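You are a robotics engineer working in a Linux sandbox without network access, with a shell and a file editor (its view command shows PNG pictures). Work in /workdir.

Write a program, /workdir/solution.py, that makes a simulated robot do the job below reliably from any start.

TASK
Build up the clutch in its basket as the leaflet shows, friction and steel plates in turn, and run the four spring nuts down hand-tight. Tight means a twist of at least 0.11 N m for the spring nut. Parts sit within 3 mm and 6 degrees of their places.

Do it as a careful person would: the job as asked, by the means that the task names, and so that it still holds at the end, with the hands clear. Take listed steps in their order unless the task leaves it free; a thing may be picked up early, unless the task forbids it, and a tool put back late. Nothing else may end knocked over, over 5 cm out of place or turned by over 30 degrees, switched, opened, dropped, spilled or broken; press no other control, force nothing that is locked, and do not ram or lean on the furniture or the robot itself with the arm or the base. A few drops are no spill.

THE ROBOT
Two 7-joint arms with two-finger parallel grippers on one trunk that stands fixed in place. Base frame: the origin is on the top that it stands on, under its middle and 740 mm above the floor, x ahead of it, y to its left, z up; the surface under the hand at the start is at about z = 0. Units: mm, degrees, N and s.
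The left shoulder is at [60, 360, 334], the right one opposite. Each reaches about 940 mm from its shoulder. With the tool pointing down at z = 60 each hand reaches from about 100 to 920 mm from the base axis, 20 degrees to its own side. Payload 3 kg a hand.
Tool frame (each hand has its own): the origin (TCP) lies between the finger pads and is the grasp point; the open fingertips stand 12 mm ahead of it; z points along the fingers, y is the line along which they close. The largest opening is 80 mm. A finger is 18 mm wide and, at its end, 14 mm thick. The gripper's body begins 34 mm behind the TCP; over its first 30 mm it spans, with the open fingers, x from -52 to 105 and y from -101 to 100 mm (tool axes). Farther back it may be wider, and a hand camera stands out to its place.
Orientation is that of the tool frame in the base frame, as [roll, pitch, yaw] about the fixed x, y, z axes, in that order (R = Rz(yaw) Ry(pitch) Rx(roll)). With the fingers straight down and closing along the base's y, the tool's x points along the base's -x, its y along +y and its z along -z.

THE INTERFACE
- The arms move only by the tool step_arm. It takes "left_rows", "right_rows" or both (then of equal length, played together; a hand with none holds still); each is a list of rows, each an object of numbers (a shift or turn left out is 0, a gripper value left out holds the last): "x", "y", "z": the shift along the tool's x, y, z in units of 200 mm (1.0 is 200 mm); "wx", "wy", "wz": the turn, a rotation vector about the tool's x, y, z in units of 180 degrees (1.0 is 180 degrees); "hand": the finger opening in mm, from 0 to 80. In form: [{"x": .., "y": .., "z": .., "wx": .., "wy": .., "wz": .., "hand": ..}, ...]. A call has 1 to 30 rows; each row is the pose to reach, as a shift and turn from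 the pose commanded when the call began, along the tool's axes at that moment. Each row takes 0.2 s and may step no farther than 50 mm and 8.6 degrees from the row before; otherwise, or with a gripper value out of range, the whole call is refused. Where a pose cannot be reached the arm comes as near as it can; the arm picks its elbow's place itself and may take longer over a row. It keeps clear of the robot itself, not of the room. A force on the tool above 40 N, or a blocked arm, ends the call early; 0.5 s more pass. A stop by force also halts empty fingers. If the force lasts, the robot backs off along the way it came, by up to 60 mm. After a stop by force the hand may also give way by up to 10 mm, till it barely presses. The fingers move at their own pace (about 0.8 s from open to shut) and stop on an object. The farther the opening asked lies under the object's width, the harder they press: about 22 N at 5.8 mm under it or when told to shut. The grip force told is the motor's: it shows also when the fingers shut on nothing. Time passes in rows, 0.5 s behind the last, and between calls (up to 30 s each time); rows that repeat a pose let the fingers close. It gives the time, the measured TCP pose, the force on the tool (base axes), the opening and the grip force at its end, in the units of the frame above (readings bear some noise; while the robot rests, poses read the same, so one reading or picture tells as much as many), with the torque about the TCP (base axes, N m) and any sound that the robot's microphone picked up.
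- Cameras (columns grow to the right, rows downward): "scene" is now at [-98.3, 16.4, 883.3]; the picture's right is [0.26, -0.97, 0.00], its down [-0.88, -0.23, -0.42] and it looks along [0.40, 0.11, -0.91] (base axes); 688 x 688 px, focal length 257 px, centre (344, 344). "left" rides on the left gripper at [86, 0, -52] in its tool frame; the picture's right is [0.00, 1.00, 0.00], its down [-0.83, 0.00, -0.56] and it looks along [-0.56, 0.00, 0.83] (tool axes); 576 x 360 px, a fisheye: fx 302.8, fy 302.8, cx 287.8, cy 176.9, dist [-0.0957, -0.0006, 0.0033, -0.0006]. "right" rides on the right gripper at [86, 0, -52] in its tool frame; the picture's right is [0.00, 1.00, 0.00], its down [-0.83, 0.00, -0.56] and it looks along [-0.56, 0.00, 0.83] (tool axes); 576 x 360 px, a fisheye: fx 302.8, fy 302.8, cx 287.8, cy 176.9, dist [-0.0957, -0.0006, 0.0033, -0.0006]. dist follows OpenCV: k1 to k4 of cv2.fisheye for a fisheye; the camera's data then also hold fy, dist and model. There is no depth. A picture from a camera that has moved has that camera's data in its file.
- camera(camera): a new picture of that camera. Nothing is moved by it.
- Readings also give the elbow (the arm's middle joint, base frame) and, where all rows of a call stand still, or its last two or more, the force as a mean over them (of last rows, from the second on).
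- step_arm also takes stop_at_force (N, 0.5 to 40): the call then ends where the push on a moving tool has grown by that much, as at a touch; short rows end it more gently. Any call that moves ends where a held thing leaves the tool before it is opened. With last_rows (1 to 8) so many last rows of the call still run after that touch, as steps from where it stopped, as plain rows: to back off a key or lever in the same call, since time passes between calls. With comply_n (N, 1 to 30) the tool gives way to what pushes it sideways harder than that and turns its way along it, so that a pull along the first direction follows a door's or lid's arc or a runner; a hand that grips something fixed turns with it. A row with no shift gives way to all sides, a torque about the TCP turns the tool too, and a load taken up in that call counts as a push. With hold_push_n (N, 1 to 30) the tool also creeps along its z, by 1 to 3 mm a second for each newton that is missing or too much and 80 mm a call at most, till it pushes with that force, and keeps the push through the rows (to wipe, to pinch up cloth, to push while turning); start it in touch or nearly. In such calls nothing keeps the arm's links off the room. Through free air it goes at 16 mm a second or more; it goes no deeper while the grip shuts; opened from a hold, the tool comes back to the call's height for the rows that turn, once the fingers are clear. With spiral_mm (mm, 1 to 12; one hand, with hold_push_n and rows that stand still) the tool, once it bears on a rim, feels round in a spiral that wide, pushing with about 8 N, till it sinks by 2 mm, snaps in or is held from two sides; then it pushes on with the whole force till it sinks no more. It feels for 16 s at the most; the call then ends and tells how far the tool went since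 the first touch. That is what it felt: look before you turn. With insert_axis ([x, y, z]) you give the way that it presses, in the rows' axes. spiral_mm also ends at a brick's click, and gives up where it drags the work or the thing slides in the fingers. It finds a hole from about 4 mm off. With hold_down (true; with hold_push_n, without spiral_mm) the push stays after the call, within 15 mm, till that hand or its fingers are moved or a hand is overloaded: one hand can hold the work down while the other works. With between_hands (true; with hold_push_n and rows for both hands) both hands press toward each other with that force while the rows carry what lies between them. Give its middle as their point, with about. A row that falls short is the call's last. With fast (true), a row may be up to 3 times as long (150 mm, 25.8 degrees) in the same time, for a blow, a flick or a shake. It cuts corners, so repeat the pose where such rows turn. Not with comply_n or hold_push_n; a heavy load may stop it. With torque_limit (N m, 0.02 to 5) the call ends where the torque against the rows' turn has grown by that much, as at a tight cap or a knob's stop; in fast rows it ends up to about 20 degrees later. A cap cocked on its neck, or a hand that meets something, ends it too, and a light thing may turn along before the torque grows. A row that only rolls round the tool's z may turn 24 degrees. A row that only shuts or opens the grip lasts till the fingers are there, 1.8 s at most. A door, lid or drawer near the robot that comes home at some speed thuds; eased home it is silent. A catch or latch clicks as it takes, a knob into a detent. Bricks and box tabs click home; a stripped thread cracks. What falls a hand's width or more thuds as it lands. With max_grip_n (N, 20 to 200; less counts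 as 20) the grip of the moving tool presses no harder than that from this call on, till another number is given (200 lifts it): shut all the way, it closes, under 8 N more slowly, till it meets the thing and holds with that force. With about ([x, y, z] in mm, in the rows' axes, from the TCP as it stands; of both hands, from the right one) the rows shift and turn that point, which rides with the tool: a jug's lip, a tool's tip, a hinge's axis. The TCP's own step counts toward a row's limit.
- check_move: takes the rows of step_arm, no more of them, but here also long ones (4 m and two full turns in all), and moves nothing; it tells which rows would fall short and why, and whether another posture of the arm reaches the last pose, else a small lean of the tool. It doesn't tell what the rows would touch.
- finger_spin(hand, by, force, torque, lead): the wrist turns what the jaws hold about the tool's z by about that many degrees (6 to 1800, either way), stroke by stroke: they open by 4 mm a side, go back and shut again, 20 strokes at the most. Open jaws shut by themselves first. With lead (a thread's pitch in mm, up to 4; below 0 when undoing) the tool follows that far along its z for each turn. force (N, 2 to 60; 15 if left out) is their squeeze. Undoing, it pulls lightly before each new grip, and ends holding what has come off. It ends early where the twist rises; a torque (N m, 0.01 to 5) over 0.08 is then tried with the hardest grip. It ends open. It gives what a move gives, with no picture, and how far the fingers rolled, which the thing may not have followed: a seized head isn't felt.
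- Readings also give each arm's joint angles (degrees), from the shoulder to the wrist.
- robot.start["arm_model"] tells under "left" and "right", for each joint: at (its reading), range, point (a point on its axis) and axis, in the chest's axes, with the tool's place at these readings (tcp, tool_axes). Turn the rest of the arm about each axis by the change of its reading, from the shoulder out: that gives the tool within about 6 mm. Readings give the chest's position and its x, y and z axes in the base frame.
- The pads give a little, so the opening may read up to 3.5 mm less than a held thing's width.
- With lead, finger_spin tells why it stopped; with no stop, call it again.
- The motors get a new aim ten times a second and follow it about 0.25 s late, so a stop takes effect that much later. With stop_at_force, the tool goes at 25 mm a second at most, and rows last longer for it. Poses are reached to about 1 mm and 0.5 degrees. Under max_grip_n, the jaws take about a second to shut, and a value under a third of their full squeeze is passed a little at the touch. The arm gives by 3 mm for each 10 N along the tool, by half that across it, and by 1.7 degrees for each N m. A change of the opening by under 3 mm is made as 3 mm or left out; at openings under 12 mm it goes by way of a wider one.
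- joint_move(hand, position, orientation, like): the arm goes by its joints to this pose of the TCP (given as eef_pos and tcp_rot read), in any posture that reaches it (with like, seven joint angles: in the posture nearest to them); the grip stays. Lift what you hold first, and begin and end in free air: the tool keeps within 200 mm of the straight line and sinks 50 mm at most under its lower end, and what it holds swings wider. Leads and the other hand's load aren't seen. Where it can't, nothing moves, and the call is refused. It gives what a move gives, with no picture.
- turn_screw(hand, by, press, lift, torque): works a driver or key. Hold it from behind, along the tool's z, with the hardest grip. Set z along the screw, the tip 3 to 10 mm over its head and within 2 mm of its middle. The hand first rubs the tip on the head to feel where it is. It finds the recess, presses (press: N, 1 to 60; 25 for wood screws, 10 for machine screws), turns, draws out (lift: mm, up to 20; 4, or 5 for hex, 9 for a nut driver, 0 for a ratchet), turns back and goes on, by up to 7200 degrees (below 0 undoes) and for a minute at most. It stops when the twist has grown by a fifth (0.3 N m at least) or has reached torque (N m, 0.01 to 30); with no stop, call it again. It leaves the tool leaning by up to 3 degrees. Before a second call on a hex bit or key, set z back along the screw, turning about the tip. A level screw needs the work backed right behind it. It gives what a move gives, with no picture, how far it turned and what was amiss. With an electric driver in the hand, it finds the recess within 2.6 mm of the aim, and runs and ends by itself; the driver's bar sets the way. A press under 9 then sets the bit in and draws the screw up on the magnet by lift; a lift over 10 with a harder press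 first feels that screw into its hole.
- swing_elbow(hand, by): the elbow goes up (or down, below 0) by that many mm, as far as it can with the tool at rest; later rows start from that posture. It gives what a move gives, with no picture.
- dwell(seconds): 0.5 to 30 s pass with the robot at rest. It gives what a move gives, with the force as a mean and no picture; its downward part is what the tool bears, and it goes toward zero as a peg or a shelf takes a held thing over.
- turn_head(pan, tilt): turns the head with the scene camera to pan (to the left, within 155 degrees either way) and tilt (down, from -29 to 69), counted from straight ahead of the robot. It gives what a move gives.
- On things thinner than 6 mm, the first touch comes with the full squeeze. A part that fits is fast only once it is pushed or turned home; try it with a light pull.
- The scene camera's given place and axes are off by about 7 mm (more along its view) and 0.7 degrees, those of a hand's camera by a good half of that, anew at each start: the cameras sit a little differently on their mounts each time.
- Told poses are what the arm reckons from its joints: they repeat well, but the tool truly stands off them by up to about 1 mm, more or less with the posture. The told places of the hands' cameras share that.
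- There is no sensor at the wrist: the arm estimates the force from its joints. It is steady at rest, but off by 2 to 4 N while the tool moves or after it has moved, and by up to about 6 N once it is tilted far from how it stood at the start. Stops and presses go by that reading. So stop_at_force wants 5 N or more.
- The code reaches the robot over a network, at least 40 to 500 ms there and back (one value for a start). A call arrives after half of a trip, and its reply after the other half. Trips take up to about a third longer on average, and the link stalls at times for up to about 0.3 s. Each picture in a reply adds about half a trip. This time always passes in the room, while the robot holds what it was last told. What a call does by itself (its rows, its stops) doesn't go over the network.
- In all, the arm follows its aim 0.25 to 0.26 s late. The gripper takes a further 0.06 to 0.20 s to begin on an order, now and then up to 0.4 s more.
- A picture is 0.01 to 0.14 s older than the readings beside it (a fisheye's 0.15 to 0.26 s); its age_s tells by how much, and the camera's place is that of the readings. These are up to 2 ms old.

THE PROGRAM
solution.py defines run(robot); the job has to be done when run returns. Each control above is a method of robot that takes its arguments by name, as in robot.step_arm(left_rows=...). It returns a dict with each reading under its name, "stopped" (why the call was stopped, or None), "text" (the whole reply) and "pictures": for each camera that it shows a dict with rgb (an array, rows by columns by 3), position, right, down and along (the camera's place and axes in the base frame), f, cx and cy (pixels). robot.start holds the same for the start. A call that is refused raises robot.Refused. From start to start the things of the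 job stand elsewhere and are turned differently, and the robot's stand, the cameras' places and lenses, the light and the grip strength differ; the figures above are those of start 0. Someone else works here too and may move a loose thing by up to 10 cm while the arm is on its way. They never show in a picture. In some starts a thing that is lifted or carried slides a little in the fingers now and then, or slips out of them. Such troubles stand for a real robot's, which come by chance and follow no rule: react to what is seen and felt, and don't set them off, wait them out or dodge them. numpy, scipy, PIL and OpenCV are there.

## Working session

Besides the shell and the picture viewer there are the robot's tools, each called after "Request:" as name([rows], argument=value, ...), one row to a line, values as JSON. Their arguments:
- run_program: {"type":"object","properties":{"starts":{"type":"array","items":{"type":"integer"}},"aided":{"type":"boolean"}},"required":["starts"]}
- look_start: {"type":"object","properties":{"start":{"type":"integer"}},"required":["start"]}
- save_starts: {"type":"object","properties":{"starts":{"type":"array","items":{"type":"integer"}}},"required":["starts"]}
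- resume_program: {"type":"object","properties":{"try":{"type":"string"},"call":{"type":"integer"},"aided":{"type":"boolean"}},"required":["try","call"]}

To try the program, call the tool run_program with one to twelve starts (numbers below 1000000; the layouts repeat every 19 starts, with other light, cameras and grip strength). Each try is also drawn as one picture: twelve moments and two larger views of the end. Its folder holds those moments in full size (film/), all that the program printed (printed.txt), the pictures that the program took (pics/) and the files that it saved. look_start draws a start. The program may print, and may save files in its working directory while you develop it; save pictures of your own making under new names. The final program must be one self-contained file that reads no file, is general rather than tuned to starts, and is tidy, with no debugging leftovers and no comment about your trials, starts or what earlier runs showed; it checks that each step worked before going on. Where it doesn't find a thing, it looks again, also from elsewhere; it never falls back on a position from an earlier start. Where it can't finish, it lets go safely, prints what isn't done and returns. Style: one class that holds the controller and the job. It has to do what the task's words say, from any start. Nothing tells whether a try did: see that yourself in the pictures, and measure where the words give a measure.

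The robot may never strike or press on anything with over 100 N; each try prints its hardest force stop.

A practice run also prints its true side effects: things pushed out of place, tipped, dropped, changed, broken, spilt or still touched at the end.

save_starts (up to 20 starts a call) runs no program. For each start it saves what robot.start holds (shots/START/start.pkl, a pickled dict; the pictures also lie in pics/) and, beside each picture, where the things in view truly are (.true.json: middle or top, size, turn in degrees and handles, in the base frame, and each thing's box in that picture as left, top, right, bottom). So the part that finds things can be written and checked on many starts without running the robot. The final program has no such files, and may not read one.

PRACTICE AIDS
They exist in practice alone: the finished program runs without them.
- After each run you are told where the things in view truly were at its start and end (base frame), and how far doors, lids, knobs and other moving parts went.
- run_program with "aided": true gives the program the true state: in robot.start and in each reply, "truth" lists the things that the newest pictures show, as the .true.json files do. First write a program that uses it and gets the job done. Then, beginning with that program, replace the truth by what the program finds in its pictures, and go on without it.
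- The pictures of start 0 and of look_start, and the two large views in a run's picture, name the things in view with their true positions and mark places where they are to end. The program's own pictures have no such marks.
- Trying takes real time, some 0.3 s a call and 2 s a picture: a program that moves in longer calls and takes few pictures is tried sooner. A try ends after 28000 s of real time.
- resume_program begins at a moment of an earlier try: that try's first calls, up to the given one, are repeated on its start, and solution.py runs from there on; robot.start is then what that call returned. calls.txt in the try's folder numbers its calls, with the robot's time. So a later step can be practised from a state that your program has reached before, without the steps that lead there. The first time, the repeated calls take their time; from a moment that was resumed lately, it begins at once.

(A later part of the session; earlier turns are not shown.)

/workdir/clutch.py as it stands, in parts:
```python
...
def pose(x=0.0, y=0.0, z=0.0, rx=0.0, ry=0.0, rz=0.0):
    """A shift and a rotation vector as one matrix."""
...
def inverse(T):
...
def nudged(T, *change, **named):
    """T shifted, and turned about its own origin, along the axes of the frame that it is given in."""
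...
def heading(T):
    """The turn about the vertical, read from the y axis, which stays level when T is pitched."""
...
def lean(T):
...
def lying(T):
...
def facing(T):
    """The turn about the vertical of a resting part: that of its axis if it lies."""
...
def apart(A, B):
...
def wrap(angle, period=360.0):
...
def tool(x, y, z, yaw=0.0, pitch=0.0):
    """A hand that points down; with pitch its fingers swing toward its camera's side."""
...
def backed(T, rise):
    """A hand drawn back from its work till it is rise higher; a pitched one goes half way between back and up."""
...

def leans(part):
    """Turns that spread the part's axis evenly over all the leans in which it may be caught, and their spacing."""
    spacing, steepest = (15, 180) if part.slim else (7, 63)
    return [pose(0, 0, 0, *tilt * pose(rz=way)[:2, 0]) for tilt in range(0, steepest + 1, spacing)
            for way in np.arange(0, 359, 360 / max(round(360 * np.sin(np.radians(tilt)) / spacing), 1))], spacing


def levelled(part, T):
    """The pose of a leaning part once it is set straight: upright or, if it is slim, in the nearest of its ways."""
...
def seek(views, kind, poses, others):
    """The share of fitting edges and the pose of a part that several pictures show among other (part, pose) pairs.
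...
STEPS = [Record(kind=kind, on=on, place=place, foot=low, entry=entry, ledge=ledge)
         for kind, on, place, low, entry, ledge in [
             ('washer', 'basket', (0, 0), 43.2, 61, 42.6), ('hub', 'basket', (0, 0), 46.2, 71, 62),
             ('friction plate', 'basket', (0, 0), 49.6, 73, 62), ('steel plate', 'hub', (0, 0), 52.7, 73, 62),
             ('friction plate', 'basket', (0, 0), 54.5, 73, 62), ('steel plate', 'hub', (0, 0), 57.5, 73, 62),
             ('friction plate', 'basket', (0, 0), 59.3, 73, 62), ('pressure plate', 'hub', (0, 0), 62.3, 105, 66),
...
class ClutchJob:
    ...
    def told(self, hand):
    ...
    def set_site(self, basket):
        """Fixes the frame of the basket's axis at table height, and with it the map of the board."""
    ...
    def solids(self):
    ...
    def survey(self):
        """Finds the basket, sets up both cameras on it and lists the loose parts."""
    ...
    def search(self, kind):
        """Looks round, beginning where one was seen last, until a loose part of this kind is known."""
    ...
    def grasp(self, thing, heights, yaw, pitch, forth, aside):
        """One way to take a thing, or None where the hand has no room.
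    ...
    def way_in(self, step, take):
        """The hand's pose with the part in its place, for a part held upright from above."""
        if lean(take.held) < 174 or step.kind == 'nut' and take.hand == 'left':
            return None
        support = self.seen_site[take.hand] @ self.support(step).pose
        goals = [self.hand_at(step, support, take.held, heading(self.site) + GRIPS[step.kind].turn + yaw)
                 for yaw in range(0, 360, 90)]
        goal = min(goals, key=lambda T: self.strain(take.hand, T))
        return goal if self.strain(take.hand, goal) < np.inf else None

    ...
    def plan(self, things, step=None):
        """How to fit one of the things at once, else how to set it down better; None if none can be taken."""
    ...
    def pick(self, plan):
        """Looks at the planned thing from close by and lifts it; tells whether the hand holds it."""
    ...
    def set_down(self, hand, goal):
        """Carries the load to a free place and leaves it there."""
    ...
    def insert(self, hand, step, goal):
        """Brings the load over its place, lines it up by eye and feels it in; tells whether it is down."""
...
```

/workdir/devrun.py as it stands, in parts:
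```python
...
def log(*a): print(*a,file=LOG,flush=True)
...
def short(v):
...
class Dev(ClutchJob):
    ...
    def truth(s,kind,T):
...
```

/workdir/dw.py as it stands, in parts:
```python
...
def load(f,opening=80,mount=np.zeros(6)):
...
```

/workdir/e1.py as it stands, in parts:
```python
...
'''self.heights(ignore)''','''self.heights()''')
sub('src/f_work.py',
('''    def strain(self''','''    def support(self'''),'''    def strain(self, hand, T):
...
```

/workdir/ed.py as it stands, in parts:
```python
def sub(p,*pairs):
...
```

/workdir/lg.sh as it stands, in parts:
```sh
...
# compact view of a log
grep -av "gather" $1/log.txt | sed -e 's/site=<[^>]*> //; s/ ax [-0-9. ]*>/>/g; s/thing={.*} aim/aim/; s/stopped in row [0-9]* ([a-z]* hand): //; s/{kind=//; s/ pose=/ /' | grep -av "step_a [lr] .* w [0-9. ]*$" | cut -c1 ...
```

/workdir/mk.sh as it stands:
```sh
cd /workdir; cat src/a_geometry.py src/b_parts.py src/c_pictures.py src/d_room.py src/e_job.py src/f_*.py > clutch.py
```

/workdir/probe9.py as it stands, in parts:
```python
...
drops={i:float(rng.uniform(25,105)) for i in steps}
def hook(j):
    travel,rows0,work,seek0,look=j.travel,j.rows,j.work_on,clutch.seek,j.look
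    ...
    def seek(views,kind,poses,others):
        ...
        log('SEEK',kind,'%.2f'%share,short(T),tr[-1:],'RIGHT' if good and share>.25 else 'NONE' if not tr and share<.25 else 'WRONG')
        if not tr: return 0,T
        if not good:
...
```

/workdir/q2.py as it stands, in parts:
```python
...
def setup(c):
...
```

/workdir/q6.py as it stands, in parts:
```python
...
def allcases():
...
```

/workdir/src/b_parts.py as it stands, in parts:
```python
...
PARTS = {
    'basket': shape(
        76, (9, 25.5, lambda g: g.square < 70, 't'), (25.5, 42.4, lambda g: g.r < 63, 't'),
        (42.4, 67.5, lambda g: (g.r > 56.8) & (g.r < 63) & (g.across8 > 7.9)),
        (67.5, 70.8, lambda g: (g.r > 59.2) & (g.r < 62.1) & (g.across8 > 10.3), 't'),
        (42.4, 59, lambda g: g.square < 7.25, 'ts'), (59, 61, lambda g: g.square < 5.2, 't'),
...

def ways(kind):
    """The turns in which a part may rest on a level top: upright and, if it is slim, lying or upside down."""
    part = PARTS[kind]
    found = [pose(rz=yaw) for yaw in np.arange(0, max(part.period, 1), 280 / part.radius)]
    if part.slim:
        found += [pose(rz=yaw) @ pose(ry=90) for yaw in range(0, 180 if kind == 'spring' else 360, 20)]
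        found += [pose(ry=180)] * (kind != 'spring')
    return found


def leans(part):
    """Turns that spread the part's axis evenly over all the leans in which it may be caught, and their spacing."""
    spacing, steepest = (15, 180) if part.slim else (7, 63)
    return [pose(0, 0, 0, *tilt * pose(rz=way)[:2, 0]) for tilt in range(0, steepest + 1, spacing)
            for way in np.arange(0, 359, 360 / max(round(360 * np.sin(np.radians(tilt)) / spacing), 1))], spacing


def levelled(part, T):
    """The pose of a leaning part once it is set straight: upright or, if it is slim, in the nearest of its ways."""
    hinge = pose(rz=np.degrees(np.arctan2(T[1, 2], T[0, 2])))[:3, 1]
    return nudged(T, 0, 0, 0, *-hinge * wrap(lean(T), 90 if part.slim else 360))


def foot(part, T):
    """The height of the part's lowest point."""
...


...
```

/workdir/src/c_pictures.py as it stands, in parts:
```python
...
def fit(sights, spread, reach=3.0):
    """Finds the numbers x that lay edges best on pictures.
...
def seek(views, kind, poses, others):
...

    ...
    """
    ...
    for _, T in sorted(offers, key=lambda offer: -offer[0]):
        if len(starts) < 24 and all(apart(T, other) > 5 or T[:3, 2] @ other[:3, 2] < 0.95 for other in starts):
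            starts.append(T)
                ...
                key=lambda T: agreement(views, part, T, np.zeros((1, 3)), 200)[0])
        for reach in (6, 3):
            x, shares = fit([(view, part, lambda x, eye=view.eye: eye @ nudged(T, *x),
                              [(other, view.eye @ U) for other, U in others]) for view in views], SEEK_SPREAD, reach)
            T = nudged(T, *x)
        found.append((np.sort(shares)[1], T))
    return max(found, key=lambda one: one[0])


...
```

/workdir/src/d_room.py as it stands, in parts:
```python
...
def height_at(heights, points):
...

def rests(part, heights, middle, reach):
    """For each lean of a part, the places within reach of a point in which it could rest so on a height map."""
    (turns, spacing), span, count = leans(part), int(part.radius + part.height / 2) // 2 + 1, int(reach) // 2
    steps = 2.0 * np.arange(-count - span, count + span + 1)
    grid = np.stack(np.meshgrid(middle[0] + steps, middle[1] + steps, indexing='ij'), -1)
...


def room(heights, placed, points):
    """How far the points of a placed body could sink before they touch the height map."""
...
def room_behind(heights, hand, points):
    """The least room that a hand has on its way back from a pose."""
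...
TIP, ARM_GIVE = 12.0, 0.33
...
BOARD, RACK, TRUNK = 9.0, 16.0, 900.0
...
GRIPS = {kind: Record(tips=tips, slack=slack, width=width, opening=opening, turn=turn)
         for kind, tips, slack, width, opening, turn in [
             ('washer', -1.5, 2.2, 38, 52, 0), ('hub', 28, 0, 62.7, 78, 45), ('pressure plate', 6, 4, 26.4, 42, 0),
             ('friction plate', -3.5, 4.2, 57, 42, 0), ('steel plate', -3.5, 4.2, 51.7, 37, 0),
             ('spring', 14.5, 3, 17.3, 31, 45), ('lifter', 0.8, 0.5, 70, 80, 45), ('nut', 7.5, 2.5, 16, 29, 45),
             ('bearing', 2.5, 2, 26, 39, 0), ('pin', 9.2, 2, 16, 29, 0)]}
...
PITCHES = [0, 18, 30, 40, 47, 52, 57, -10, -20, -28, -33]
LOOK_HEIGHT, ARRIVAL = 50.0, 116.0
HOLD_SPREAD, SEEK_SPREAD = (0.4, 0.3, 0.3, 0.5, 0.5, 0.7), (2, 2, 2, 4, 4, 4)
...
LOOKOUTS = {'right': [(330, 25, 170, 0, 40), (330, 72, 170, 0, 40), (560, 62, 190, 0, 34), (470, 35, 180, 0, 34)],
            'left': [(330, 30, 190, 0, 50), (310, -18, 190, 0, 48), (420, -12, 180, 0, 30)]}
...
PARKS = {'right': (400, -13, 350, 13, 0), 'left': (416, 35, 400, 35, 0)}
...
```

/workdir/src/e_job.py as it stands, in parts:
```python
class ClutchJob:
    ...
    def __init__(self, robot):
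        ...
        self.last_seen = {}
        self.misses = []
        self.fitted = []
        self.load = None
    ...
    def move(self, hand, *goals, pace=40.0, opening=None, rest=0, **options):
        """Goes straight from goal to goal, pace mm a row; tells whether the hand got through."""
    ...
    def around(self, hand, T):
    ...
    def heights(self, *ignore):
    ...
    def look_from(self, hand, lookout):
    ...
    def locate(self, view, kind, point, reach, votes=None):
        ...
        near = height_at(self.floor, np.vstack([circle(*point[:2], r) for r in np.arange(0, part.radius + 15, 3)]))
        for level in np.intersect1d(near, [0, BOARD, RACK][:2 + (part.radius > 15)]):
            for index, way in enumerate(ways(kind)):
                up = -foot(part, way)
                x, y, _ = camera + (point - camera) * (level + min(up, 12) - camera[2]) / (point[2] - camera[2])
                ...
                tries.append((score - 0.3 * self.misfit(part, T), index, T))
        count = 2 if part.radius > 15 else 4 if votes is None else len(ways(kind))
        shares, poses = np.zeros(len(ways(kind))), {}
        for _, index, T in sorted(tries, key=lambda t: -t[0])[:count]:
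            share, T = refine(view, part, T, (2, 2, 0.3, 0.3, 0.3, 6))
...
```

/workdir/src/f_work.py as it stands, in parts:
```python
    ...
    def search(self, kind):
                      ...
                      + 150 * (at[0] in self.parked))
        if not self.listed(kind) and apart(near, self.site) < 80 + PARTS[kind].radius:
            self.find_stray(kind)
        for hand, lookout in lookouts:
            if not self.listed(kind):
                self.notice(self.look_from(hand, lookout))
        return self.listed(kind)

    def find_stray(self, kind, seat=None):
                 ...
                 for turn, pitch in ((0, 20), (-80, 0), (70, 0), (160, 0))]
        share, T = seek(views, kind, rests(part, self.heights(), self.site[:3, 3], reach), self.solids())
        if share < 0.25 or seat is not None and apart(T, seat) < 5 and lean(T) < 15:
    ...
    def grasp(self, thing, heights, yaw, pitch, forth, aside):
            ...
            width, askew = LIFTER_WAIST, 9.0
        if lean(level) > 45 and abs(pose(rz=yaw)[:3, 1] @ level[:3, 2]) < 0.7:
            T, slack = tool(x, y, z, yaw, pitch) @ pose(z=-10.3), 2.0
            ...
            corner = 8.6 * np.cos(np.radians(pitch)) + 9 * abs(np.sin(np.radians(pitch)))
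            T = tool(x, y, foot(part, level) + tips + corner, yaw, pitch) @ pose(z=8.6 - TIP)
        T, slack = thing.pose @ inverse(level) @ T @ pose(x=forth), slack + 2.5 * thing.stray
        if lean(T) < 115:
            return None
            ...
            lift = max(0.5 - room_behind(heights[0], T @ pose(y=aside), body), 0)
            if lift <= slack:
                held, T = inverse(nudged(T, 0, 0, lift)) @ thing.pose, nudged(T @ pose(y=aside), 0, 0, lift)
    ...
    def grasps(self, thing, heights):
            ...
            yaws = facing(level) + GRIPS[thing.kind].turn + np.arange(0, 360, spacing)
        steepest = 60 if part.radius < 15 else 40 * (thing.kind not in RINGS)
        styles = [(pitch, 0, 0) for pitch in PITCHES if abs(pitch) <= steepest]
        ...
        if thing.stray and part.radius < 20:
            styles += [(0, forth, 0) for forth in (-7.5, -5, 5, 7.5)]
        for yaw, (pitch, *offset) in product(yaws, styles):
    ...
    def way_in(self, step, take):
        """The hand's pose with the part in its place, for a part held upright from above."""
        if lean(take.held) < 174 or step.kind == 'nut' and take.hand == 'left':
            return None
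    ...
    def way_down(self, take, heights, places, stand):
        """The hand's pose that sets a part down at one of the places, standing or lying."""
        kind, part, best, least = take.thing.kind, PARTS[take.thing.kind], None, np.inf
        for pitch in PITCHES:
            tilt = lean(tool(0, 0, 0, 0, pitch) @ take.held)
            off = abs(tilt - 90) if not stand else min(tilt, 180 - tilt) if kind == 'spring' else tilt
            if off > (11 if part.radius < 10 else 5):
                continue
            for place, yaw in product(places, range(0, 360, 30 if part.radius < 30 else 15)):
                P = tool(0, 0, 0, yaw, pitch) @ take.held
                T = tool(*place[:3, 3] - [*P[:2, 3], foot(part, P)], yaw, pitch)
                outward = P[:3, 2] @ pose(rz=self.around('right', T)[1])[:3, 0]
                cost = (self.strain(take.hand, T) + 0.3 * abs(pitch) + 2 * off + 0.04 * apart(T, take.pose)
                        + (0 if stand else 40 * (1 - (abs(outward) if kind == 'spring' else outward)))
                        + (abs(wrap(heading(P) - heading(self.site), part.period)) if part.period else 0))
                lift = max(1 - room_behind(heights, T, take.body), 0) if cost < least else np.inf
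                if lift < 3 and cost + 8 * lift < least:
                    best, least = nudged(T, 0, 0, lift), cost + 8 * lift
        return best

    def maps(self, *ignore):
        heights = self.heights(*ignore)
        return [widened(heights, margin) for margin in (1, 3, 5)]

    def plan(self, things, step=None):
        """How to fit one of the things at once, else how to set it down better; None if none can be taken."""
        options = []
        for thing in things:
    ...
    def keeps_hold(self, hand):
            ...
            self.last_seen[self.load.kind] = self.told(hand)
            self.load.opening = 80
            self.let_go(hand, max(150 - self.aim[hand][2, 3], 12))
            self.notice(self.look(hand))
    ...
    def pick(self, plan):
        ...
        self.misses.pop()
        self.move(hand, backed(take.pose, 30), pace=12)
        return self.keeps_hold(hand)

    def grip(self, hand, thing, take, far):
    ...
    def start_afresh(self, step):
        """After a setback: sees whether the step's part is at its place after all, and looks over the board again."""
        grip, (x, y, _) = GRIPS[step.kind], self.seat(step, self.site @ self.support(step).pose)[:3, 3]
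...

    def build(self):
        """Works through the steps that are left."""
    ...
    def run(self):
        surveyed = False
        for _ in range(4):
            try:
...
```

View /workdir/v/a.png

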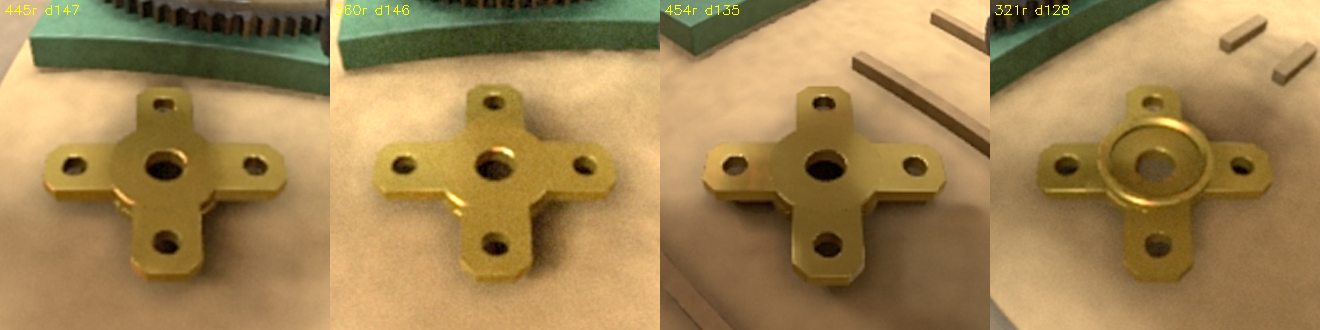

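```bash
cd /workdir; cp -r src src_045; cat > /tmp/e.py <<'E'
from ed import sub
sub('src/b_parts.py',
("def ways(kind):","def levelled"),
'''def ways(kind):
    """The turns in which a part may rest on a level top: upright, upside down where that matters, lying if slim."""
    part = PARTS[kind]
    found = [pose(rz=yaw) for yaw in np.arange(0, max(part.period, 1), 280 / part.radius)]
    found += [way @ pose(ry=180) for way in found if kind in ('lifter', 'nut', 'pin')]
    if part.slim:
        found += [pose(rz=yaw) @ pose(ry=90) for yaw in range(0, 180 if kind == 'spring' else 360, 20)]
    return found


def leans(kind):
    """Turns that spread the part's axis evenly over all the leans in which it may be caught, and their spacing."""
    spacing, steepest = (15, 180) if PARTS[kind].slim else (7, 63)
    turns = [pose(0, 0, 0, *tilt * pose(rz=way)[:2, 0]) for tilt in range(0, steepest + 1, spacing)
             for way in np.arange(0, 359, 360 / max(round(360 * np.sin(np.radians(tilt)) / spacing), 1))]
    return turns + [turn @ pose(ry=180) for turn in turns if kind == 'lifter'], spacing


''',
'''    """The pose of a leaning part once it is set straight: upright or, if it is slim, in the nearest of its ways."""''',
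'''    """The pose of a leaning part once it is set straight, in the nearest of its ways."""''',
"90 if part.slim else 360))","90 if part.slim else 180))")
sub('src/c_pictures.py',
"len(starts) < 24","len(starts) < 36",
"""        for reach in (6, 3):
            x, shares = fit([(view, part, lambda x, eye""","""        lowest = T[2, 3] - 4 - part.radius / 4
        for reach in (6, 3):
            x, shares = fit([(view, part, lambda x, eye""",
"found.append((np.sort(shares)[1], T))","found.append((np.sort(shares)[1] * (T[2, 3] > lowest), T))")
sub('src/d_room.py',
"def rests(part, heights, middle, reach):","def rests(kind, heights, middle, reach):",
"""    (turns, spacing), span, count = leans(part), int(part.radius + part.height / 2) // 2 + 1, int(reach) // 2
""","""    part, (turns, spacing) = PARTS[kind], leans(kind)
    span, count = int(part.radius + part.height / 2) // 2 + 1, int(reach) // 2
""",
"('washer', -1.5, 2.2,","('washer', -1.5, 2.5,",
"LOOK_HEIGHT, ARRIVAL =","TOPPLING_PITCHES = [70, 76, 82]\nLOOK_HEIGHT, ARRIVAL =")
sub('src/e_job.py',
"        self.misses = []\n","        self.fallen = set()\n        self.misses = []\n",
"""        for level in np.intersect1d(near, [0, BOARD, RACK][:2 + (part.radius > 15)]):
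            for index, way in enumerate(ways(kind)):
""","""        turns = [way for way in ways(kind) if part.slim or kind in self.fallen or lean(way) < 1]
        for level in np.intersect1d(near, [0, BOARD, RACK][:2 + (part.radius > 15)]):
            for index, way in enumerate(turns):
""",
"""        count = 2 if part.radius > 15 else 4 if votes is None else len(ways(kind))
        shares, poses = np.zeros(len(ways(kind))), {}
""","""        count = 2 + 4 * (kind in self.fallen) if part.radius > 15 else 4 if votes is None else len(turns)
        shares, poses = np.zeros(len(turns)), {}
""")
sub('src/f_work.py',
"""        if not self.listed(kind) and apart(near, self.site) < 80 + PARTS[kind].radius:
            self.find_stray(kind)
        for hand, lookout in lookouts:
            if not self.listed(kind):
                self.notice(self.look_from(hand, lookout))
""","""        if self.missing(kind) > 0 and apart(near, self.site) < 80 + PARTS[kind].radius:
            self.find_stray(kind)
        for hand, lookout in lookouts:
            if not self.listed(kind):
                self.notice(self.look_from(hand, lookout))
        if not self.listed(kind):
            self.find_stray(kind)
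""",
"rests(part, self.heights()","rests(kind, self.heights()",
"        if lean(level) > 45 and abs(pose","        if part.slim and lean(level) > 45 and abs(pose",
"""            T = tool(x, y, foot(part, level) + tips + corner, yaw, pitch) @ pose(z=8.6 - TIP)
        T, slack = thing.pose @ inverse(level) @ T @ pose(x=forth), slack + 2.5 * thing.stray
""","""            low = np.clip(height_at(self.floor, level[:3, 3]), foot(part, level), foot(part, level) + 1.5)
            T = tool(x, y, low + tips + corner, yaw, pitch) @ pose(z=8.6 - TIP)
        T = thing.pose @ inverse(level) @ nudged(T, *forth * pose(rz=yaw)[:3, 0])
""",
"            if lift <= slack:","            if lift <= slack + 2.5 * thing.stray:",
"styles += [(0, forth, 0) for forth in (-7.5, -5, 5, 7.5)]",
"styles += [(pitch, forth, 0) for pitch in (0, 18, 30, -20) for forth in (-7.5, -4, 4, 7.5)]",
"        if lean(take.held) < 174 or step.kind","        if lean(take.held) < 174 or take.offset[0] or step.kind",
('''        """The hand's pose that sets a part down at one''',"    def maps("),
'''        """The hand's pose that sets a part down at one of the places, standing or lying.

        A plate that lies upside down is turned just past its edge instead, so that it topples the right way up.
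        """
        kind, part, best, least = take.thing.kind, PARTS[take.thing.kind], None, np.inf
        topple = not part.slim and lean(take.thing.pose) > 90
        for pitch in TOPPLING_PITCHES if topple else PITCHES * (stand or part.slim):
            tilt = lean(tool(0, 0, 0, 0, pitch) @ take.held)
            off = abs(tilt - 90) if not stand else min(tilt, 180 - tilt) if kind == 'spring' else tilt
            off = max(tilt - 72, 0) if topple else off
            if off > (11 if part.radius < 10 else 5):
                continue
            for place, yaw in product(places, range(0, 360, 30 if part.radius < 30 else 15)):
                P = tool(0, 0, 0, yaw, pitch) @ take.held
                x, y = P[:2, 3] - 0.8 * part.radius * P[:2, 2] * topple
                T = tool(*place[:3, 3] - [x, y, foot(part, P)], yaw, pitch)
                outward = P[:3, 2] @ pose(rz=self.around('right', T)[1])[:3, 0]
                cost = (self.strain(take.hand, T) + 0.3 * abs(pitch) + 2 * off + 0.04 * apart(T, take.pose)
                        + (0 if stand else 40 * (1 - (abs(outward) if kind == 'spring' else outward)))
                        + (abs(wrap(heading(P) - heading(self.site), part.period)) if part.period else 0))
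                lift = max(1 - room_behind(heights, T, take.body), 0) if cost < least else np.inf
                if lift < 3 + 12 * topple and cost + 8 * lift < least:
                    best, least = nudged(T, 0, 0, lift), cost + 8 * lift
        return best

''',
"""            self.load.opening = 80
""","""            self.fallen.add(self.load.kind)
            self.load.opening = 80
""",
"""        self.move(hand, backed(take.pose, 30), pace=12)
        return self.keeps_hold(hand)
""","""        path = [backed(take.pose, 30)]
        if thing.pose[2, 3] > 66 and PARTS[thing.kind].radius < 15 and apart(thing.pose, self.site) > 35:
            # A part that has fallen on the pressure plate is drawn out from under the lifter.
            out = 8 * (thing.pose - self.site)[:2, 3] / apart(thing.pose, self.site)
            path = [backed(take.pose, 7), *(nudged(backed(take.pose, rise), *out) for rise in (10, 30))]
        self.move(hand, *path, pace=12)
        return self.keeps_hold(hand)
""",
('''        """After a setback: sees whether''',"    def build("),
'''        """After a setback: looks over the board again, and sees whether the step's part is at its place after all."""
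        self.take_stock([self.look_from(hand, lookout) for hand in PARKS for lookout in LOOKOUTS[hand]])
        grip, (x, y, _) = GRIPS[step.kind], self.seat(step, self.site @ self.support(step).pose)[:3, 3]
        goals = [tool(x, y, step.foot + grip.tips + TIP, heading(self.site) + grip.turn + yaw)
                 for yaw in range(0, 360, 90)]
        self.install('right', step, min(goals, key=partial(self.strain, 'right')))
        self.put_back()

''',
"""        surveyed = False
        for _ in range(4):""","""        surveyed = False
        for _ in range(6):""")
E
PYTHONPATH=/workdir python3 /tmp/e.py; sh mk.sh; awk 'length>120{print FILENAME":"FNR}' src/*.py; cat u4.py | head -20; cat x5.py
```

```text
from dw import *
def job_for(s):
    st=pickle.load(open(f'shots/{s%19}/start.pkl','rb')); return ClutchJob(Record(start=st))
if __name__=='__main__':
  ims=[]
  for s in map(int,sys.argv[1:]):
    j=job_for(s); R=pics(s,'right',False); L=pics(s,'left',False); t=time.process_time()
    T=j.find_basket(R[2:4]); print(s,'basket',numbers(T),'%.1f'%(time.process_time()-t)); j.set_site(T)
    for h,V in (('right',R[4:]),('left',L[2:])):
        ok=j.solve_mount(h,V); print(h,ok,'%.2f'%abs(numbers(j.mount[h])-MOUNTS[s,h]).max(),end=' ')
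    for v in R[:4]+L[:2]+R[4:]+L[2:]:
        v.eye=inverse(v.told@j.mount[v.hand]); j.notice(v)
    print('%.1f s'%(time.process_time()-t))
    for th in j.loose:
        c=[(np.linalg.norm(p-th.pose[:3,3]),p,y) for n,p,y,_ in TR[s] if n==th.kind]; d,p,y=min(c,key=lambda a:a[0]) if c else (999,0,0)
        per=PARTS[th.kind].period
        if (d>3 and th.kind!='nut') or th.share<0.5 or lean(th.pose)>20: print('   %-15s'%th.kind,th.pose[:3,3],'lean %.0f axis %s share %.2f range %.0f'%(lean(th.pose),th.pose[:2,2],th.share,th.range),'err %.1f'%d,('%.1f'%wrap(heading(th.pose)-y,per)) if per else '')
    print({k:j.missing(k) for k in PARTS if j.missing(k)})
    ims+=[overlay(v,[(PARTS[t.kind],t.pose) for t in j.loose],800,whole=True) for v in R[:2]]
  sheet(ims,2)
from u4 import *
from devrun import short
def resume(f,s):
    j=job_for(s); vars(j).update(pickle.load(open('runs/'+f,'rb'))); keep=j.fitted,j.seen_site; j.set_site(j.site); j.fitted,j.seen_site=keep
    j.make_way=lambda h:None; j.can_reach=lambda *a:True; return j
if __name__=='__main__':
  for f,s in (('025_start31/job_53.pkl',31),('025_start29/job_356.pkl',29),('025_start27/job_267.pkl',27),('025_start32/job_250.pkl',32),('025_start25/job_434.pkl',25)):
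    j=resume(f,s); st=STEPS[len(j.fitted)-1]; th=[t for t in j.loose if t.kind==st.kind]; t0=time.process_time()
    print(f,st.kind,[t.pose[:2,3] for t in th])
    for t in th: print('   ',' '.join('%s%d/%d:%.0f'%(g.hand[0],wrap(g.yaw),g.pitch,g.cost) for g in j.grasps(t,j.maps(t))[:14]))
    print('  ',short(j.plan(th,st)).split('thing')[0],short(j.plan(th))[-260:]); print('  clearing',short(j.plan_clearing(th))[-260:],'%.1f'%(time.process_time()-t0))
```

```bash
cd /workdir; cat > q9.py <<'E'
from q6 import *
for i,c in enumerate(allcases()):
    if i%2!=int(sys.argv[1]) or c.kind in('hub','pressure plate') : continue
    j,views=setup(c); part=PARTS[c.kind]; t0=time.process_time()
    share,T=seek(views,c.kind,rests(c.kind,j.heights(),j.site[:3,3],95+1.2*part.radius),j.solids())
    tr=min(c.truth,key=lambda t:np.linalg.norm(t[0]-T[:3,3])) if c.truth else None; err=np.linalg.norm(tr[0]-T[:3,3]) if tr else 99
    th=Record(kind=c.kind,pose=T,stray=True,range=0); j.loose.append(th); st=[s for s in STEPS if s.kind==c.kind][0]; t1=time.process_time()
    p=j.plan([th],st) if err<6 else None
    print(c.s,c.kind,tr and np.array(tr[0]),'%.0f+%.0fs share %.2f err %.0f lean %.0f'%(t1-t0,time.process_time()-t1,share,err,lean(T)),'->',p and '%s %s pitch %d cost %.0f %s goal %s'%(p.hand,p.aim,p.pitch,p.cost,p.offset,short(p.goal)),flush=True)
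E
(python3 q9.py 0 >o1.txt & python3 q9.py 1 >o2.txt; wait) 2>&1 | tail; cat o1.txt o2.txt | sort -k2,2 -s | sed 's/ ax [-0-9. ]*>/>/'
```

```text
105 bearing [298.  81.  74.] 10+2s share 0.35 err 0 lean 17 -> right stand pitch -10 cost 4 (0, 0) goal <378.4 49.9 24.9 yaw 120.0 tilt 10.0>
106 bearing [298.  90.  71.] 10+2s share 0.40 err 1 lean 2 -> right fit pitch 0 cost 23 (0, 0) goal <280.5 130.8 112.8 yaw 90.0 tilt 0.0>
99 bearing [331.  41.  14.] 11+2s share 0.34 err 2 lean 7 -> right fit pitch 0 cost 34 (0, 0) goal <282.1 132.4 109.5 yaw 89.7 tilt 0.0>
102 bearing [252.  84.  73.] 10+2s share 0.37 err 1 lean 15 -> right fit pitch 0 cost 12 (0, 0) goal <230.8 129.5 112.8 yaw 90.2 tilt 0.0>
104 bearing [297.  90.  71.] 9+2s share 0.42 err 1 lean 0 -> right fit pitch 0 cost 21 (0, 0) goal <282.5 131.4 112.1 yaw 90.1 tilt 0.0>
105 bearing [298.  79.  74.] 10+2s share 0.41 err 1 lean 19 -> right stand pitch -10 cost 4 (0, 0) goal <378.8 49.8 24.9 yaw 120.0 tilt 10.0>
100 lifter [270.  10.  14.] 13+0s share 0.13 err 145 lean 113 -> None
101 lifter [262.   0.  14.] 13+0s share 0.51 err 1 lean 180 -> right stand pitch -28 cost 106 (0, 0) goal <432.38 -126.76 55.16 yaw 90.0 lean 104.0>
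102 lifter [224.  14.  14.] 13+0s share 0.20 err 104 lean 113 -> None
103 lifter [287.  37.  24.] 13+0s share 0.47 err 6 lean 160 -> None
98 nut [289.  82.  74.] 6+2s share 0.36 err 2 lean 178 -> right lay pitch -28 cost 57 (0, 0) goal <382.4 -38.4 26.4 yaw -60.0 tilt 52.0>
99 nut None 7+0s share 0.19 err 99 lean 31 -> None
103 nut [317. 125.  74.] 6+2s share 0.35 err 2 lean 0 -> right stand pitch 0 cost 55 (-7.5, 0) goal <379.9 43.8 28.5 yaw 120.0 tilt 0.0>
104 nut [260.5  85.   74. ] 7+1s share 0.30 err 1 lean 90 -> right lay pitch 0 cost 10 (0, 0) goal <380.4 49.2 26.6 yaw -30.0 tilt 18.0>
105 nut [325. 139.  74.] 7+1s share 0.33 err 1 lean 90 -> right lay pitch 0 cost 42 (-7.5, 0) goal <426.1 126.5 29.0 yaw 30.0 tilt 0.0>
101 nut [322  62  35] 7+2s share 0.60 err 1 lean 3 -> left stand pitch 40 cost 42 (0, 0) goal <378.4 48.7 31.5 yaw -60.0 tilt 40.0>
105 nut [335. 183.  35.] 7+1s share 0.43 err 1 lean 2 -> right stand pitch 30 cost 61 (4, 0) goal <383.6 170.4 32.4 yaw -0.0 tilt 30.0>
106 nut [295. 120. 107.] 7+2s share 0.34 err 2 lean 14 -> right fit pitch 0 cost 17 (0, 0) goal <299.3 148.2 115.9 yaw 134.9 tilt 0.0>
98 pin [268.  86.  74.] 9+1s share 0.31 err 1 lean 92 -> right lay pitch 0 cost 0 (0, 0) goal <376.5 -29.5 27.4 yaw 180.0 tilt 0.0>
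101 pin None 9+0s share 0.46 err 99 lean 4 -> None
107 pin [289.  91.  74.] 10+1s share 0.34 err 1 lean 94 -> left stand pitch 47 cost 58 (0, 0) goal <382.7 49.5 27.9 yaw 180.0 tilt 33.0>
98 pin [298.  96.  75.] 9+1s share 0.34 err 1 lean 5 -> right stand pitch 0 cost 38 (-7.5, 0) goal <380.0 43.7 30.2 yaw 120.0 tilt 0.0>
98 pin [286. 100.  74.] 9+1s share 0.18 err 3 lean 109 -> None
107 pin [292.  91.  74.] 9+1s share 0.30 err 1 lean 94 -> left stand pitch 47 cost 57 (0, 0) goal <382.3 49.5 27.9 yaw 180.0 tilt 33.0>
103 spring [301.  95.  75.] 6+1s share 0.43 err 1 lean 91 -> right lay pitch 0 cost 64 (-7.5, 0) goal <424.5 126.4 29.0 yaw 30.0 tilt 0.0>
105 spring [282.  48.  21.] 6+2s share 0.40 err 2 lean 174 -> left stand pitch 52 cost 35 (0, 0) goal <378.0 -37.9 27.3 yaw -90.0 tilt 52.0>
106 spring [374  81  21] 7+2s share 0.43 err 0 lean 1 -> right fit pitch 0 cost 5 (0, 0) goal <299.1 148.6 93.1 yaw 134.9 tilt 0.0>
107 spring None 7+0s share 0.21 err 99 lean 53 -> None
98 spring [228.  49.  21.] 7+2s share 0.49 err 1 lean 0 -> right fit pitch 0 cost 17 (0, 0) goal <298.9 148.4 97.3 yaw 135.4 tilt 0.0>
99 spring None 7+0s share 0.23 err 99 lean 61 -> None
101 spring [304.  38.  18.] 7+1s share 0.50 err 1 lean 90 -> right lay pitch 0 cost 129 (-4, 0) goal <434.1 46.8 27.9 yaw 120.0 tilt 0.0>
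102 spring None 6+0s share 0.20 err 99 lean 57 -> None
104 spring None 7+0s share 0.23 err 99 lean 56 -> None
105 spring None 6+0s share 0.20 err 99 lean 61 -> None
107 spring [317.  63.  39.] 7+1s share 0.44 err 1 lean 1 -> left fit pitch 0 cost 47 (0, 0) goal <300.9 148.5 93.6 yaw -45.4 tilt 0.0>
20 washer [317.  18.  15.] 5+1s share 0.61 err 1 lean 14 -> left stand pitch 40 cost 55 (0, 0) goal <380.3 51.0 25.7 yaw -0.0 tilt 40.0>
21 washer [332.  37.  14.] 5+2s share 0.58 err 2 lean 14 -> right stand pitch -20 cost 13 (0, 0) goal <377.4 49.4 24.4 yaw 180.0 tilt 20.0>
22 washer [329.  41.  11.] 5+1s share 0.48 err 1 lean 1 -> left fit pitch 0 cost 42 (0, 0) goal <282.6 128.9 56.1 yaw -90.1 tilt 0.0>
23 washer [329.  38.  14.] 5+1s share 0.52 err 2 lean 12 -> left stand pitch 30 cost 26 (0, 0) goal <377.3 50.0 24.9 yaw -0.0 tilt 30.0>
24 washer [290. 120.  56.] 5+1s share 0.39 err 2 lean 40 -> right fit pitch 0 cost 73 (0, 0) goal <281.4 133.2 56.5 yaw 89.8 tilt 0.0>
25 washer [282. 130.  45.] 5+2s share 0.72 err 2 lean 0 -> right fit pitch 0 cost 7 (0, 0) goal <282.8 129.3 56.6 yaw 90.2 tilt 0.0>
26 washer [252.  99.  45.] 5+1s share 0.57 err 2 lean 0 -> right stand pitch 30 cost 95 (4, 0) goal <330.0 -64.9 27.2 yaw 60.0 tilt 30.0>
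27 washer [301. 100.  45.] 5+1s share 0.58 err 2 lean 2 -> right stand pitch 18 cost 85 (4, 0) goal <379.7 213.4 24.8 yaw 60.0 tilt 18.0>
28 washer [281. 133.  56.] 5+1s share 0.46 err 1 lean 40 -> right fit pitch 0 cost 36 (0, 0) goal <283.3 127.6 56.8 yaw 90.0 tilt 0.0>
29 washer [317. 123.  45.] 5+1s share 0.68 err 3 lean 1 -> right stand pitch 18 cost 93 (7.5, 0) goal <377.4 218.9 25.0 yaw 90.0 tilt 18.0>
30 washer [363.  13.  15.] 5+0s share 0.21 err 245 lean 67 -> None
31 washer [305.  -2.  11.] 5+0s share 0.15 err 50 lean 69 -> None
96 washer [319.   13.7  14. ] 5+2s share 0.53 err 0 lean 13 -> right stand pitch -33 cost 30 (0, 0) goal <379.3 10.1 28.3 yaw 150.0 tilt 28.0>
97 washer [329.  29.  15.] 5+1s share 0.64 err 1 lean 14 -> right stand pitch -20 cost 14 (0, 0) goal <378.5 48.6 24.4 yaw 180.0 tilt 20.0>
```

```bash
cd /workdir; cat > /tmp/e.py <<'E'
from ed import sub
sub('src/b_parts.py',
("def leans(kind):","def levelled"),
'''def leans(part):
    """Turns that spread the part's axis evenly over all the leans in which it may be caught, and their spacing."""
    spacing, steepest = (15, 180) if part.slim else (7, 63)
    return [pose(0, 0, 0, *tilt * pose(rz=way)[:2, 0]) for tilt in range(0, steepest + 1, spacing)
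            for way in np.arange(0, 359, 360 / max(round(360 * np.sin(np.radians(tilt)) / spacing), 1))], spacing


''')
sub('src/d_room.py',
"def rests(kind, heights, middle, reach):","def rests(part, heights, middle, reach):",
"""    part, (turns, spacing) = PARTS[kind], leans(kind)
    span, count = int(part.radius + part.height / 2) // 2 + 1, int(reach) // 2
""","""    (turns, spacing), span, count = leans(part), int(part.radius + part.height / 2) // 2 + 1, int(reach) // 2
""")
sub('src/f_work.py',"rests(kind, self.heights()","rests(part, self.heights()",
('''        """The hand's pose with the part in its place, for''',"        support = self.seen_site[take.hand]"),
'''        """The hand's pose with the part in its place, for a part held upright from above.

        A smaller part that had fallen on the assembly gets none: it is first set down and looked at on the board.
        """
        doubtful = take.thing.stray and PARTS[step.kind].radius < 40
        if lean(take.held) < 174 or doubtful or step.kind == 'nut' and take.hand == 'left':
            return None
''')
E
PYTHONPATH=/workdir python3 /tmp/e.py; sh mk.sh; sed -i 's/rests(c.kind,/rests(part,/' q9.py
cat > probe10.py <<'E'
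from devrun import *
import clutch, probe9
S=probe9.S; K=S%12; rng=probe9.rng
def hook(j):
    j.survey(); j.fallen.add('lifter'); st=STEPS[12]
    if K<8:
      for go in range(2):
        th=j.search('lifter')[0]; log('FLIP',go,short(th))
        if go==0: th.pose=th.pose@pose(z=-4.8)@pose(ry=180)@pose(z=-2); th.pose[2,3]=13.6; notice=j.notice; j.notice=lambda *a:None
        for k in range(5):
            plan=j.plan([th])
            if plan is None: break
            ok=j.pick(plan)
            if go==0: j.notice=notice
            if ok: break
            th=j.search('lifter')[0]
        if j.load is None: break
        j.set_down(plan.hand,plan.goal); j.put_back()
        th=j.search('lifter')[0]; log('FLIPPED',go,short(th)); j.truth('lifter',th.pose)
    else:
        probe9.drops.clear(); probe9.drops.update({0:float(rng.uniform(20,60)),1:float(rng.uniform(30,90))})
        j.stop_after=2; j.resumed=1; probe9.hook(j)
E
sed -i 's/        if not tr: return 0,T/        if REAL: return share,T\n        if not tr: return 0,T/; s/^def hook(j):/REAL=True\ndef hook(j):/' probe9.py
cat > solution.py <<'E'
import sys; sys.path.insert(0,'/workdir')
import devrun, probe10
def run(robot): devrun.run(robot,hook=probe10.hook)
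E
python3 - <<'E'
from u4 import *
from devrun import short
j=job_for(3); j.set_site(pose(282,130,35)); j.make_way=lambda h:None; j.can_reach=lambda *a:True
for P in (pose(260,-5,13.6),pose(270,10,13.6,rz=53),pose(224,14,13.6,rz=45),pose(380,50,13.6,rz=10),pose(170,100,4.6,rz=10)):
    t=Record(kind='lifter',pose=P@pose(ry=180),stray=False); j.loose=[t]; t0=time.time()
    p=j.plan([t],STEPS[12]); print(p and (p.hand,p.pitch,round(p.cost),p.width,short(p.pose),short(p.goal),short(p.goal@p.held),j.around(p.hand,p.goal)),time.time()-t0)
E
```

```text
('right', -28, 29, np.float64(70.0), '<261.1 -6.1 24.6 yaw 135.0 tilt 28.0>', '<372.63 -126.29 53.50 yaw 75.0 lean 104.0 ax -0.25 -0.94>', '<369.77 -136.99 54.62 yaw -118.6 lean 76.0 ax -0.25 -0.94>', array([390.49,  36.76,  53.5 ,  38.24,  76.  ])) 0.3059051036834717
None 0.17563629150390625
None 0.17641544342041016
('right', -28, 92, 37.5, '<381.6 50.3 24.6 yaw -170.0 tilt 28.0>', '<432.00 -126.87 55.16 yaw 90.0 lean 104.0 ax -0.00 -0.97>', '<432.00 -137.94 56.28 yaw -90.0 lean 76.0 ax -0.00 -0.97>', array([439.19,  32.06,  55.16,  57.94,  76.  ])) 0.29154157638549805
None 0.1643517017364502
```

```bash
cd /workdir; python3 - <<'E'
from u4 import *
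from devrun import short
j=job_for(3); j.set_site(pose(282,130,35)); j.make_way=lambda h:None; j.can_reach=lambda *a:True
for P in (pose(270,10,13.6,rz=53),pose(224,14,13.6,rz=45),pose(380,50,13.6,rz=10),pose(377,-110,13.6),pose(377,-110,13.6,rz=45),pose(170,100,4.6,rz=10)):
    t=Record(kind='lifter',pose=P@pose(ry=180),stray=False); j.loose=[t]; H=j.maps(t); print(short(P))
    for pitch in (-20,-28,-33,47,52):
        o=[]
        for yaw in facing(t.pose)+45+np.arange(0,360,90):
            g=j.grasp(t,H,yaw,pitch,0,0)
            o.append('%4d:%s'%(wrap(yaw),'%3.0f/%3.0f/%3.0f'%(g.cost,j.strain('right',g.pose,80),j.strain('left',g.pose,80)) if g else '     -     '))
        print('  ',pitch,*o)
E
```

```text
<270.00 10.00 13.60 yaw 53.0 lean 0.0 ax 0.00 0.00>
   -20   98: 32/inf/inf -172:     -       -82:     -         8:     -     
   -28   98: 35/inf/inf -172:     -       -82:     -         8:     -     
   -33   98: 37/inf/inf -172:     -       -82:     -         8:     -     
   47   98:     -      -172:     -       -82: 43/inf/ 14    8:     -     
   52   98:     -      -172:     -       -82: 45/inf/ 14    8:     -     
<224.00 14.00 13.60 yaw 45.0 lean 0.0 ax 0.00 0.00>
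   -20   90:  8/inf/inf -180:     -       -90:     -         0:     -     
   -28   90: 11/inf/inf -180:     -       -90:     -         0:     -     
   -33   90: 13/inf/inf -180:     -       -90:     -         0:     -     
   47   90:     -      -180:     -       -90: 19/inf/ 14    0:     -     
   52   90:     -      -180:     -       -90: 21/inf/ 14    0:     -     
<380.00 50.00 13.60 yaw 10.0 lean 0.0 ax 0.00 0.00>
   -20   55:     -       145:     -      -125:     -       -35:     -     
   -28   55:     -       145:     -      -125:     -       -35:     -     
   -33   55:     -       145:     -      -125:     -       -35:     -     
   47   55:     -       145:     -      -125:     -       -35:     -     
   52   55:     -       145:     -      -125:     -       -35:     -     
<377.00 -110.00 13.60 yaw -0.0 lean 0.0 ax 0.00 0.00>
   -20   45:  8/inf/ 29  135: 20/  7/ 29 -135: 20/ 19/ 16  -45:  8/ 23/ 40
   -28   45: 11/inf/ 29  135: 11/  3/ 29 -135: 11/ 19/ 16  -45: 11/ 22/inf
   -33   45:     -       135: 37/  3/ 29 -135: 37/ 19/ 16  -45: 13/ 20/inf
   47   45: 19/  1/ 29  135: 19/  7/inf -135: 19/inf/ 16  -45: 19/ 12/ 26
   52   45:     -       135: 21/  5/inf -135: 21/inf/ 16  -45:     -     
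<377.00 -110.00 13.60 yaw 45.0 lean 0.0 ax 0.00 0.00>
   -20   90:  8/inf/inf -180:  8/ 10/ 21  -90:  8/inf/ 33    0:  8/inf/ 30
   -28   90: 11/inf/inf -180: 11/ 10/ 21  -90: 11/inf/inf    0: 11/inf/ 36
   -33   90:     -      -180: 13/ 10/ 21  -90:     -         0: 13/inf/ 38
   47   90: 19/  0/inf -180: 19/inf/ 44  -90: 19/inf/ 15    0:     -     
   52   90: 21/  0/inf -180: 45/inf/ 46  -90: 45/inf/ 22    0:     -     
<170.00 100.00 4.60 yaw 10.0 lean 0.0 ax 0.00 0.00>
   -20   55:     -       145:     -      -125:     -       -35:     -     
   -28   55:     -       145:     -      -125:     -       -35:     -     
   -33   55:     -       145:     -      -125:     -       -35:     -     
   47   55:     -       145:     -      -125:     -       -35:     -     
   52   55:     -       145:     -      -125:     -       -35:     -     
```

```bash
cd /workdir; cat > /tmp/e.py <<'E'
from ed import sub
sub('src/b_parts.py',"def foot(part, T):",'''def overturned(thing):
    return not PARTS[thing.kind].slim and lean(thing.pose) > 90


def foot(part, T):''')
sub('src/d_room.py',"TOPPLING_PITCHES = [70, 76, 82]","TOPPLING_LEAN, TOPPLING_PITCHES = 73, [70, 76, -52]")
sub('src/f_work.py',
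"steepest = 60 if part.radius < 15 else","steepest = 60 if part.radius < 15 or overturned(thing) else",
('''        """The hand's pose that sets a part down at one''',"    def maps("),
'''        """The hand's pose that sets a part down at one of the places, standing or lying.

        An overturned plate is stood just past its edge, so that it topples the right way up, or laid where it has room.
        """
        kind, part, best, least = take.thing.kind, PARTS[take.thing.kind], None, np.inf
        topple = stand and overturned(take.thing)
        if overturned(take.thing):
            tilts = [TOPPLING_LEAN if stand else 180]
        else:
            tilts = [90] if part.slim and not stand else [0, 180] if kind == 'spring' else [0]
        for pitch in TOPPLING_PITCHES if topple else PITCHES:
            off = min(abs(lean(tool(0, 0, 0, 0, pitch) @ take.held) - tilt) for tilt in tilts)
            if off > (11 if part.radius < 10 else 5):
                continue
            for place, yaw in product(places, range(0, 360, 30 if part.radius < 30 else 15)):
                P = tool(0, 0, 0, yaw, pitch) @ take.held
                x, y = P[:2, 3] - 0.8 * part.radius * P[:2, 2] * topple
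                T = tool(*place[:3, 3] - [x, y, foot(part, P)], yaw, pitch)
                outward = P[:3, 2] @ pose(rz=self.around('right', T)[1])[:3, 0]
                cost = (self.strain(take.hand, T) + 0.3 * abs(pitch) + 2 * off + 0.04 * apart(T, take.pose)
                        + (0 if stand else 40 * (1 - (abs(outward) if kind == 'spring' else outward)))
                        + (abs(wrap(heading(P) - heading(self.site), part.period)) if part.period else 0)
                        - 0.3 * apart(T, self.site) * overturned(take.thing))
                lift = max(1 - room_behind(heights, T, take.body), 0) if cost < least else np.inf
                if lift < 3 + 20 * topple and cost + 8 * lift < least:
                    best, least = nudged(T, 0, 0, lift), cost + 8 * lift
        return best

''')
E
PYTHONPATH=/workdir python3 /tmp/e.py; sh mk.sh; awk 'length>120{print FILENAME":"FNR}' src/*.py; python3 - <<'E'
from u4 import *
from devrun import short
j=job_for(3); j.set_site(pose(282,130,35)); j.make_way=lambda h:None; j.can_reach=lambda *a:True
for P in (pose(260,-5,13.6),pose(270,10,13.6,rz=53),pose(224,14,13.6,rz=45),pose(380,50,13.6,rz=10),pose(170,100,4.6,rz=10),pose(300,260,13.6,rz=30)):
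    t=Record(kind='lifter',pose=P@pose(ry=180),stray=False); j.loose=[t]; t0=time.time(); print(short(P))
    for k in range(3):
        p=j.plan([t],STEPS[12]); print('  ',p and (p.hand,p.aim,p.pitch,round(p.cost),float(p.width),short(p.goal@p.held),j.around(p.hand,p.goal)),'%.1f'%(time.time()-t0))
        if not p or p.aim=='stand': break
        t.pose=p.goal@p.held
E
```

```text
<260.00 -5.00 13.60 yaw -0.0 lean 0.0 ax 0.00 0.00>
   ('right', 'stand', -28, 29, 70.0, '<432.00 -137.94 56.28 yaw -103.6 lean 76.0 ax 0.00 -0.97>', array([439.19,  32.06,  55.16,  57.94,  76.  ])) 0.3
<270.00 10.00 13.60 yaw 53.0 lean 0.0 ax 0.00 0.00>
   ('left', 'stand', 52, 59, 70.0, '<424.77 -136.99 61.94 yaw 88.6 lean 76.0 ax -0.25 -0.94>', array([609.78, -52.9 ,  61.96,  52.1 , -52.  ])) 0.3
<224.00 14.00 13.60 yaw 45.0 lean 0.0 ax 0.00 0.00>
   ('left', 'stand', 52, 35, 70.0, '<424.77 -136.99 61.94 yaw 88.6 lean 76.0 ax -0.25 -0.94>', array([609.78, -52.9 ,  61.96,  52.1 , -52.  ])) 0.3
<380.00 50.00 13.60 yaw 10.0 lean 0.0 ax 0.00 0.00>
   ('right', 'stand', -28, 92, 37.5, '<432.00 -137.94 56.28 yaw -90.0 lean 76.0 ax -0.00 -0.97>', array([439.19,  32.06,  55.16,  57.94,  76.  ])) 0.3
<170.00 100.00 4.60 yaw 10.0 lean 0.0 ax 0.00 0.00>
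   ('right', 'lay', -10, 95, 37.5, '<432.0 -110.0 13.8 yaw -180.0 tilt 0.0>', array([448.86,  33.85,  23.38, 146.15, -10.  ])) 0.2
   ('right', 'stand', -28, 31, 70.0, '<369.77 -136.99 54.62 yaw -118.6 lean 76.0 ax -0.25 -0.94>', array([390.49,  36.76,  53.5 ,  38.24,  76.  ])) 0.6
<300.00 260.00 13.60 yaw 30.0 lean 0.0 ax 0.00 0.00>
   ('right', 'stand', -28, 51, 70.0, '<369.77 -136.99 54.62 yaw -91.4 lean 76.0 ax -0.25 -0.94>', array([390.49,  36.76,  53.5 ,  38.24,  76.  ])) 0.3
```

```bash
cd /workdir; cat > probe10.py <<'E'
from devrun import *
import clutch, probe9
S=probe9.S; K=S%12; rng=probe9.rng
def hook(j):
    j.survey(); st=STEPS[12]
    if K<7:
        th=j.search('lifter')[0]; th.pose=th.pose@pose(ry=180); th.pose[2,3]=13.6
        plan=j.plan([th]); H=j.maps(th)
        f=min((-4,4),key=lambda f:j.grasp(th,H,plan.yaw,plan.pitch,f,0).held[2,3]); plan.offset=(f,0)
        j.notice=lambda *a:None; j.measure_hold=lambda far,near,part,seen:inverse(j.told(near.hand))@seen
        ok=j.pick(plan); del j.notice,j.measure_hold; j.fallen.add('lifter')
        if ok: j.set_down(plan.hand,plan.goal); j.put_back()
        for go in range(4):
            th=j.search('lifter')[0]; log('FLIPPED',go,short(th)); j.truth('lifter',th.pose)
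            if not overturned(th): break
            plan=j.plan([th],st)
            if j.pick(plan): j.set_down(plan.hand,plan.goal); j.put_back()
    else:
        probe9.drops.clear(); probe9.drops.update({0:float(rng.uniform(20,60)),1:float(rng.uniform(30,90))})
        j.stop_after=2; j.resumed=1; probe9.hook(j)
E
```

```text
(no output)
```

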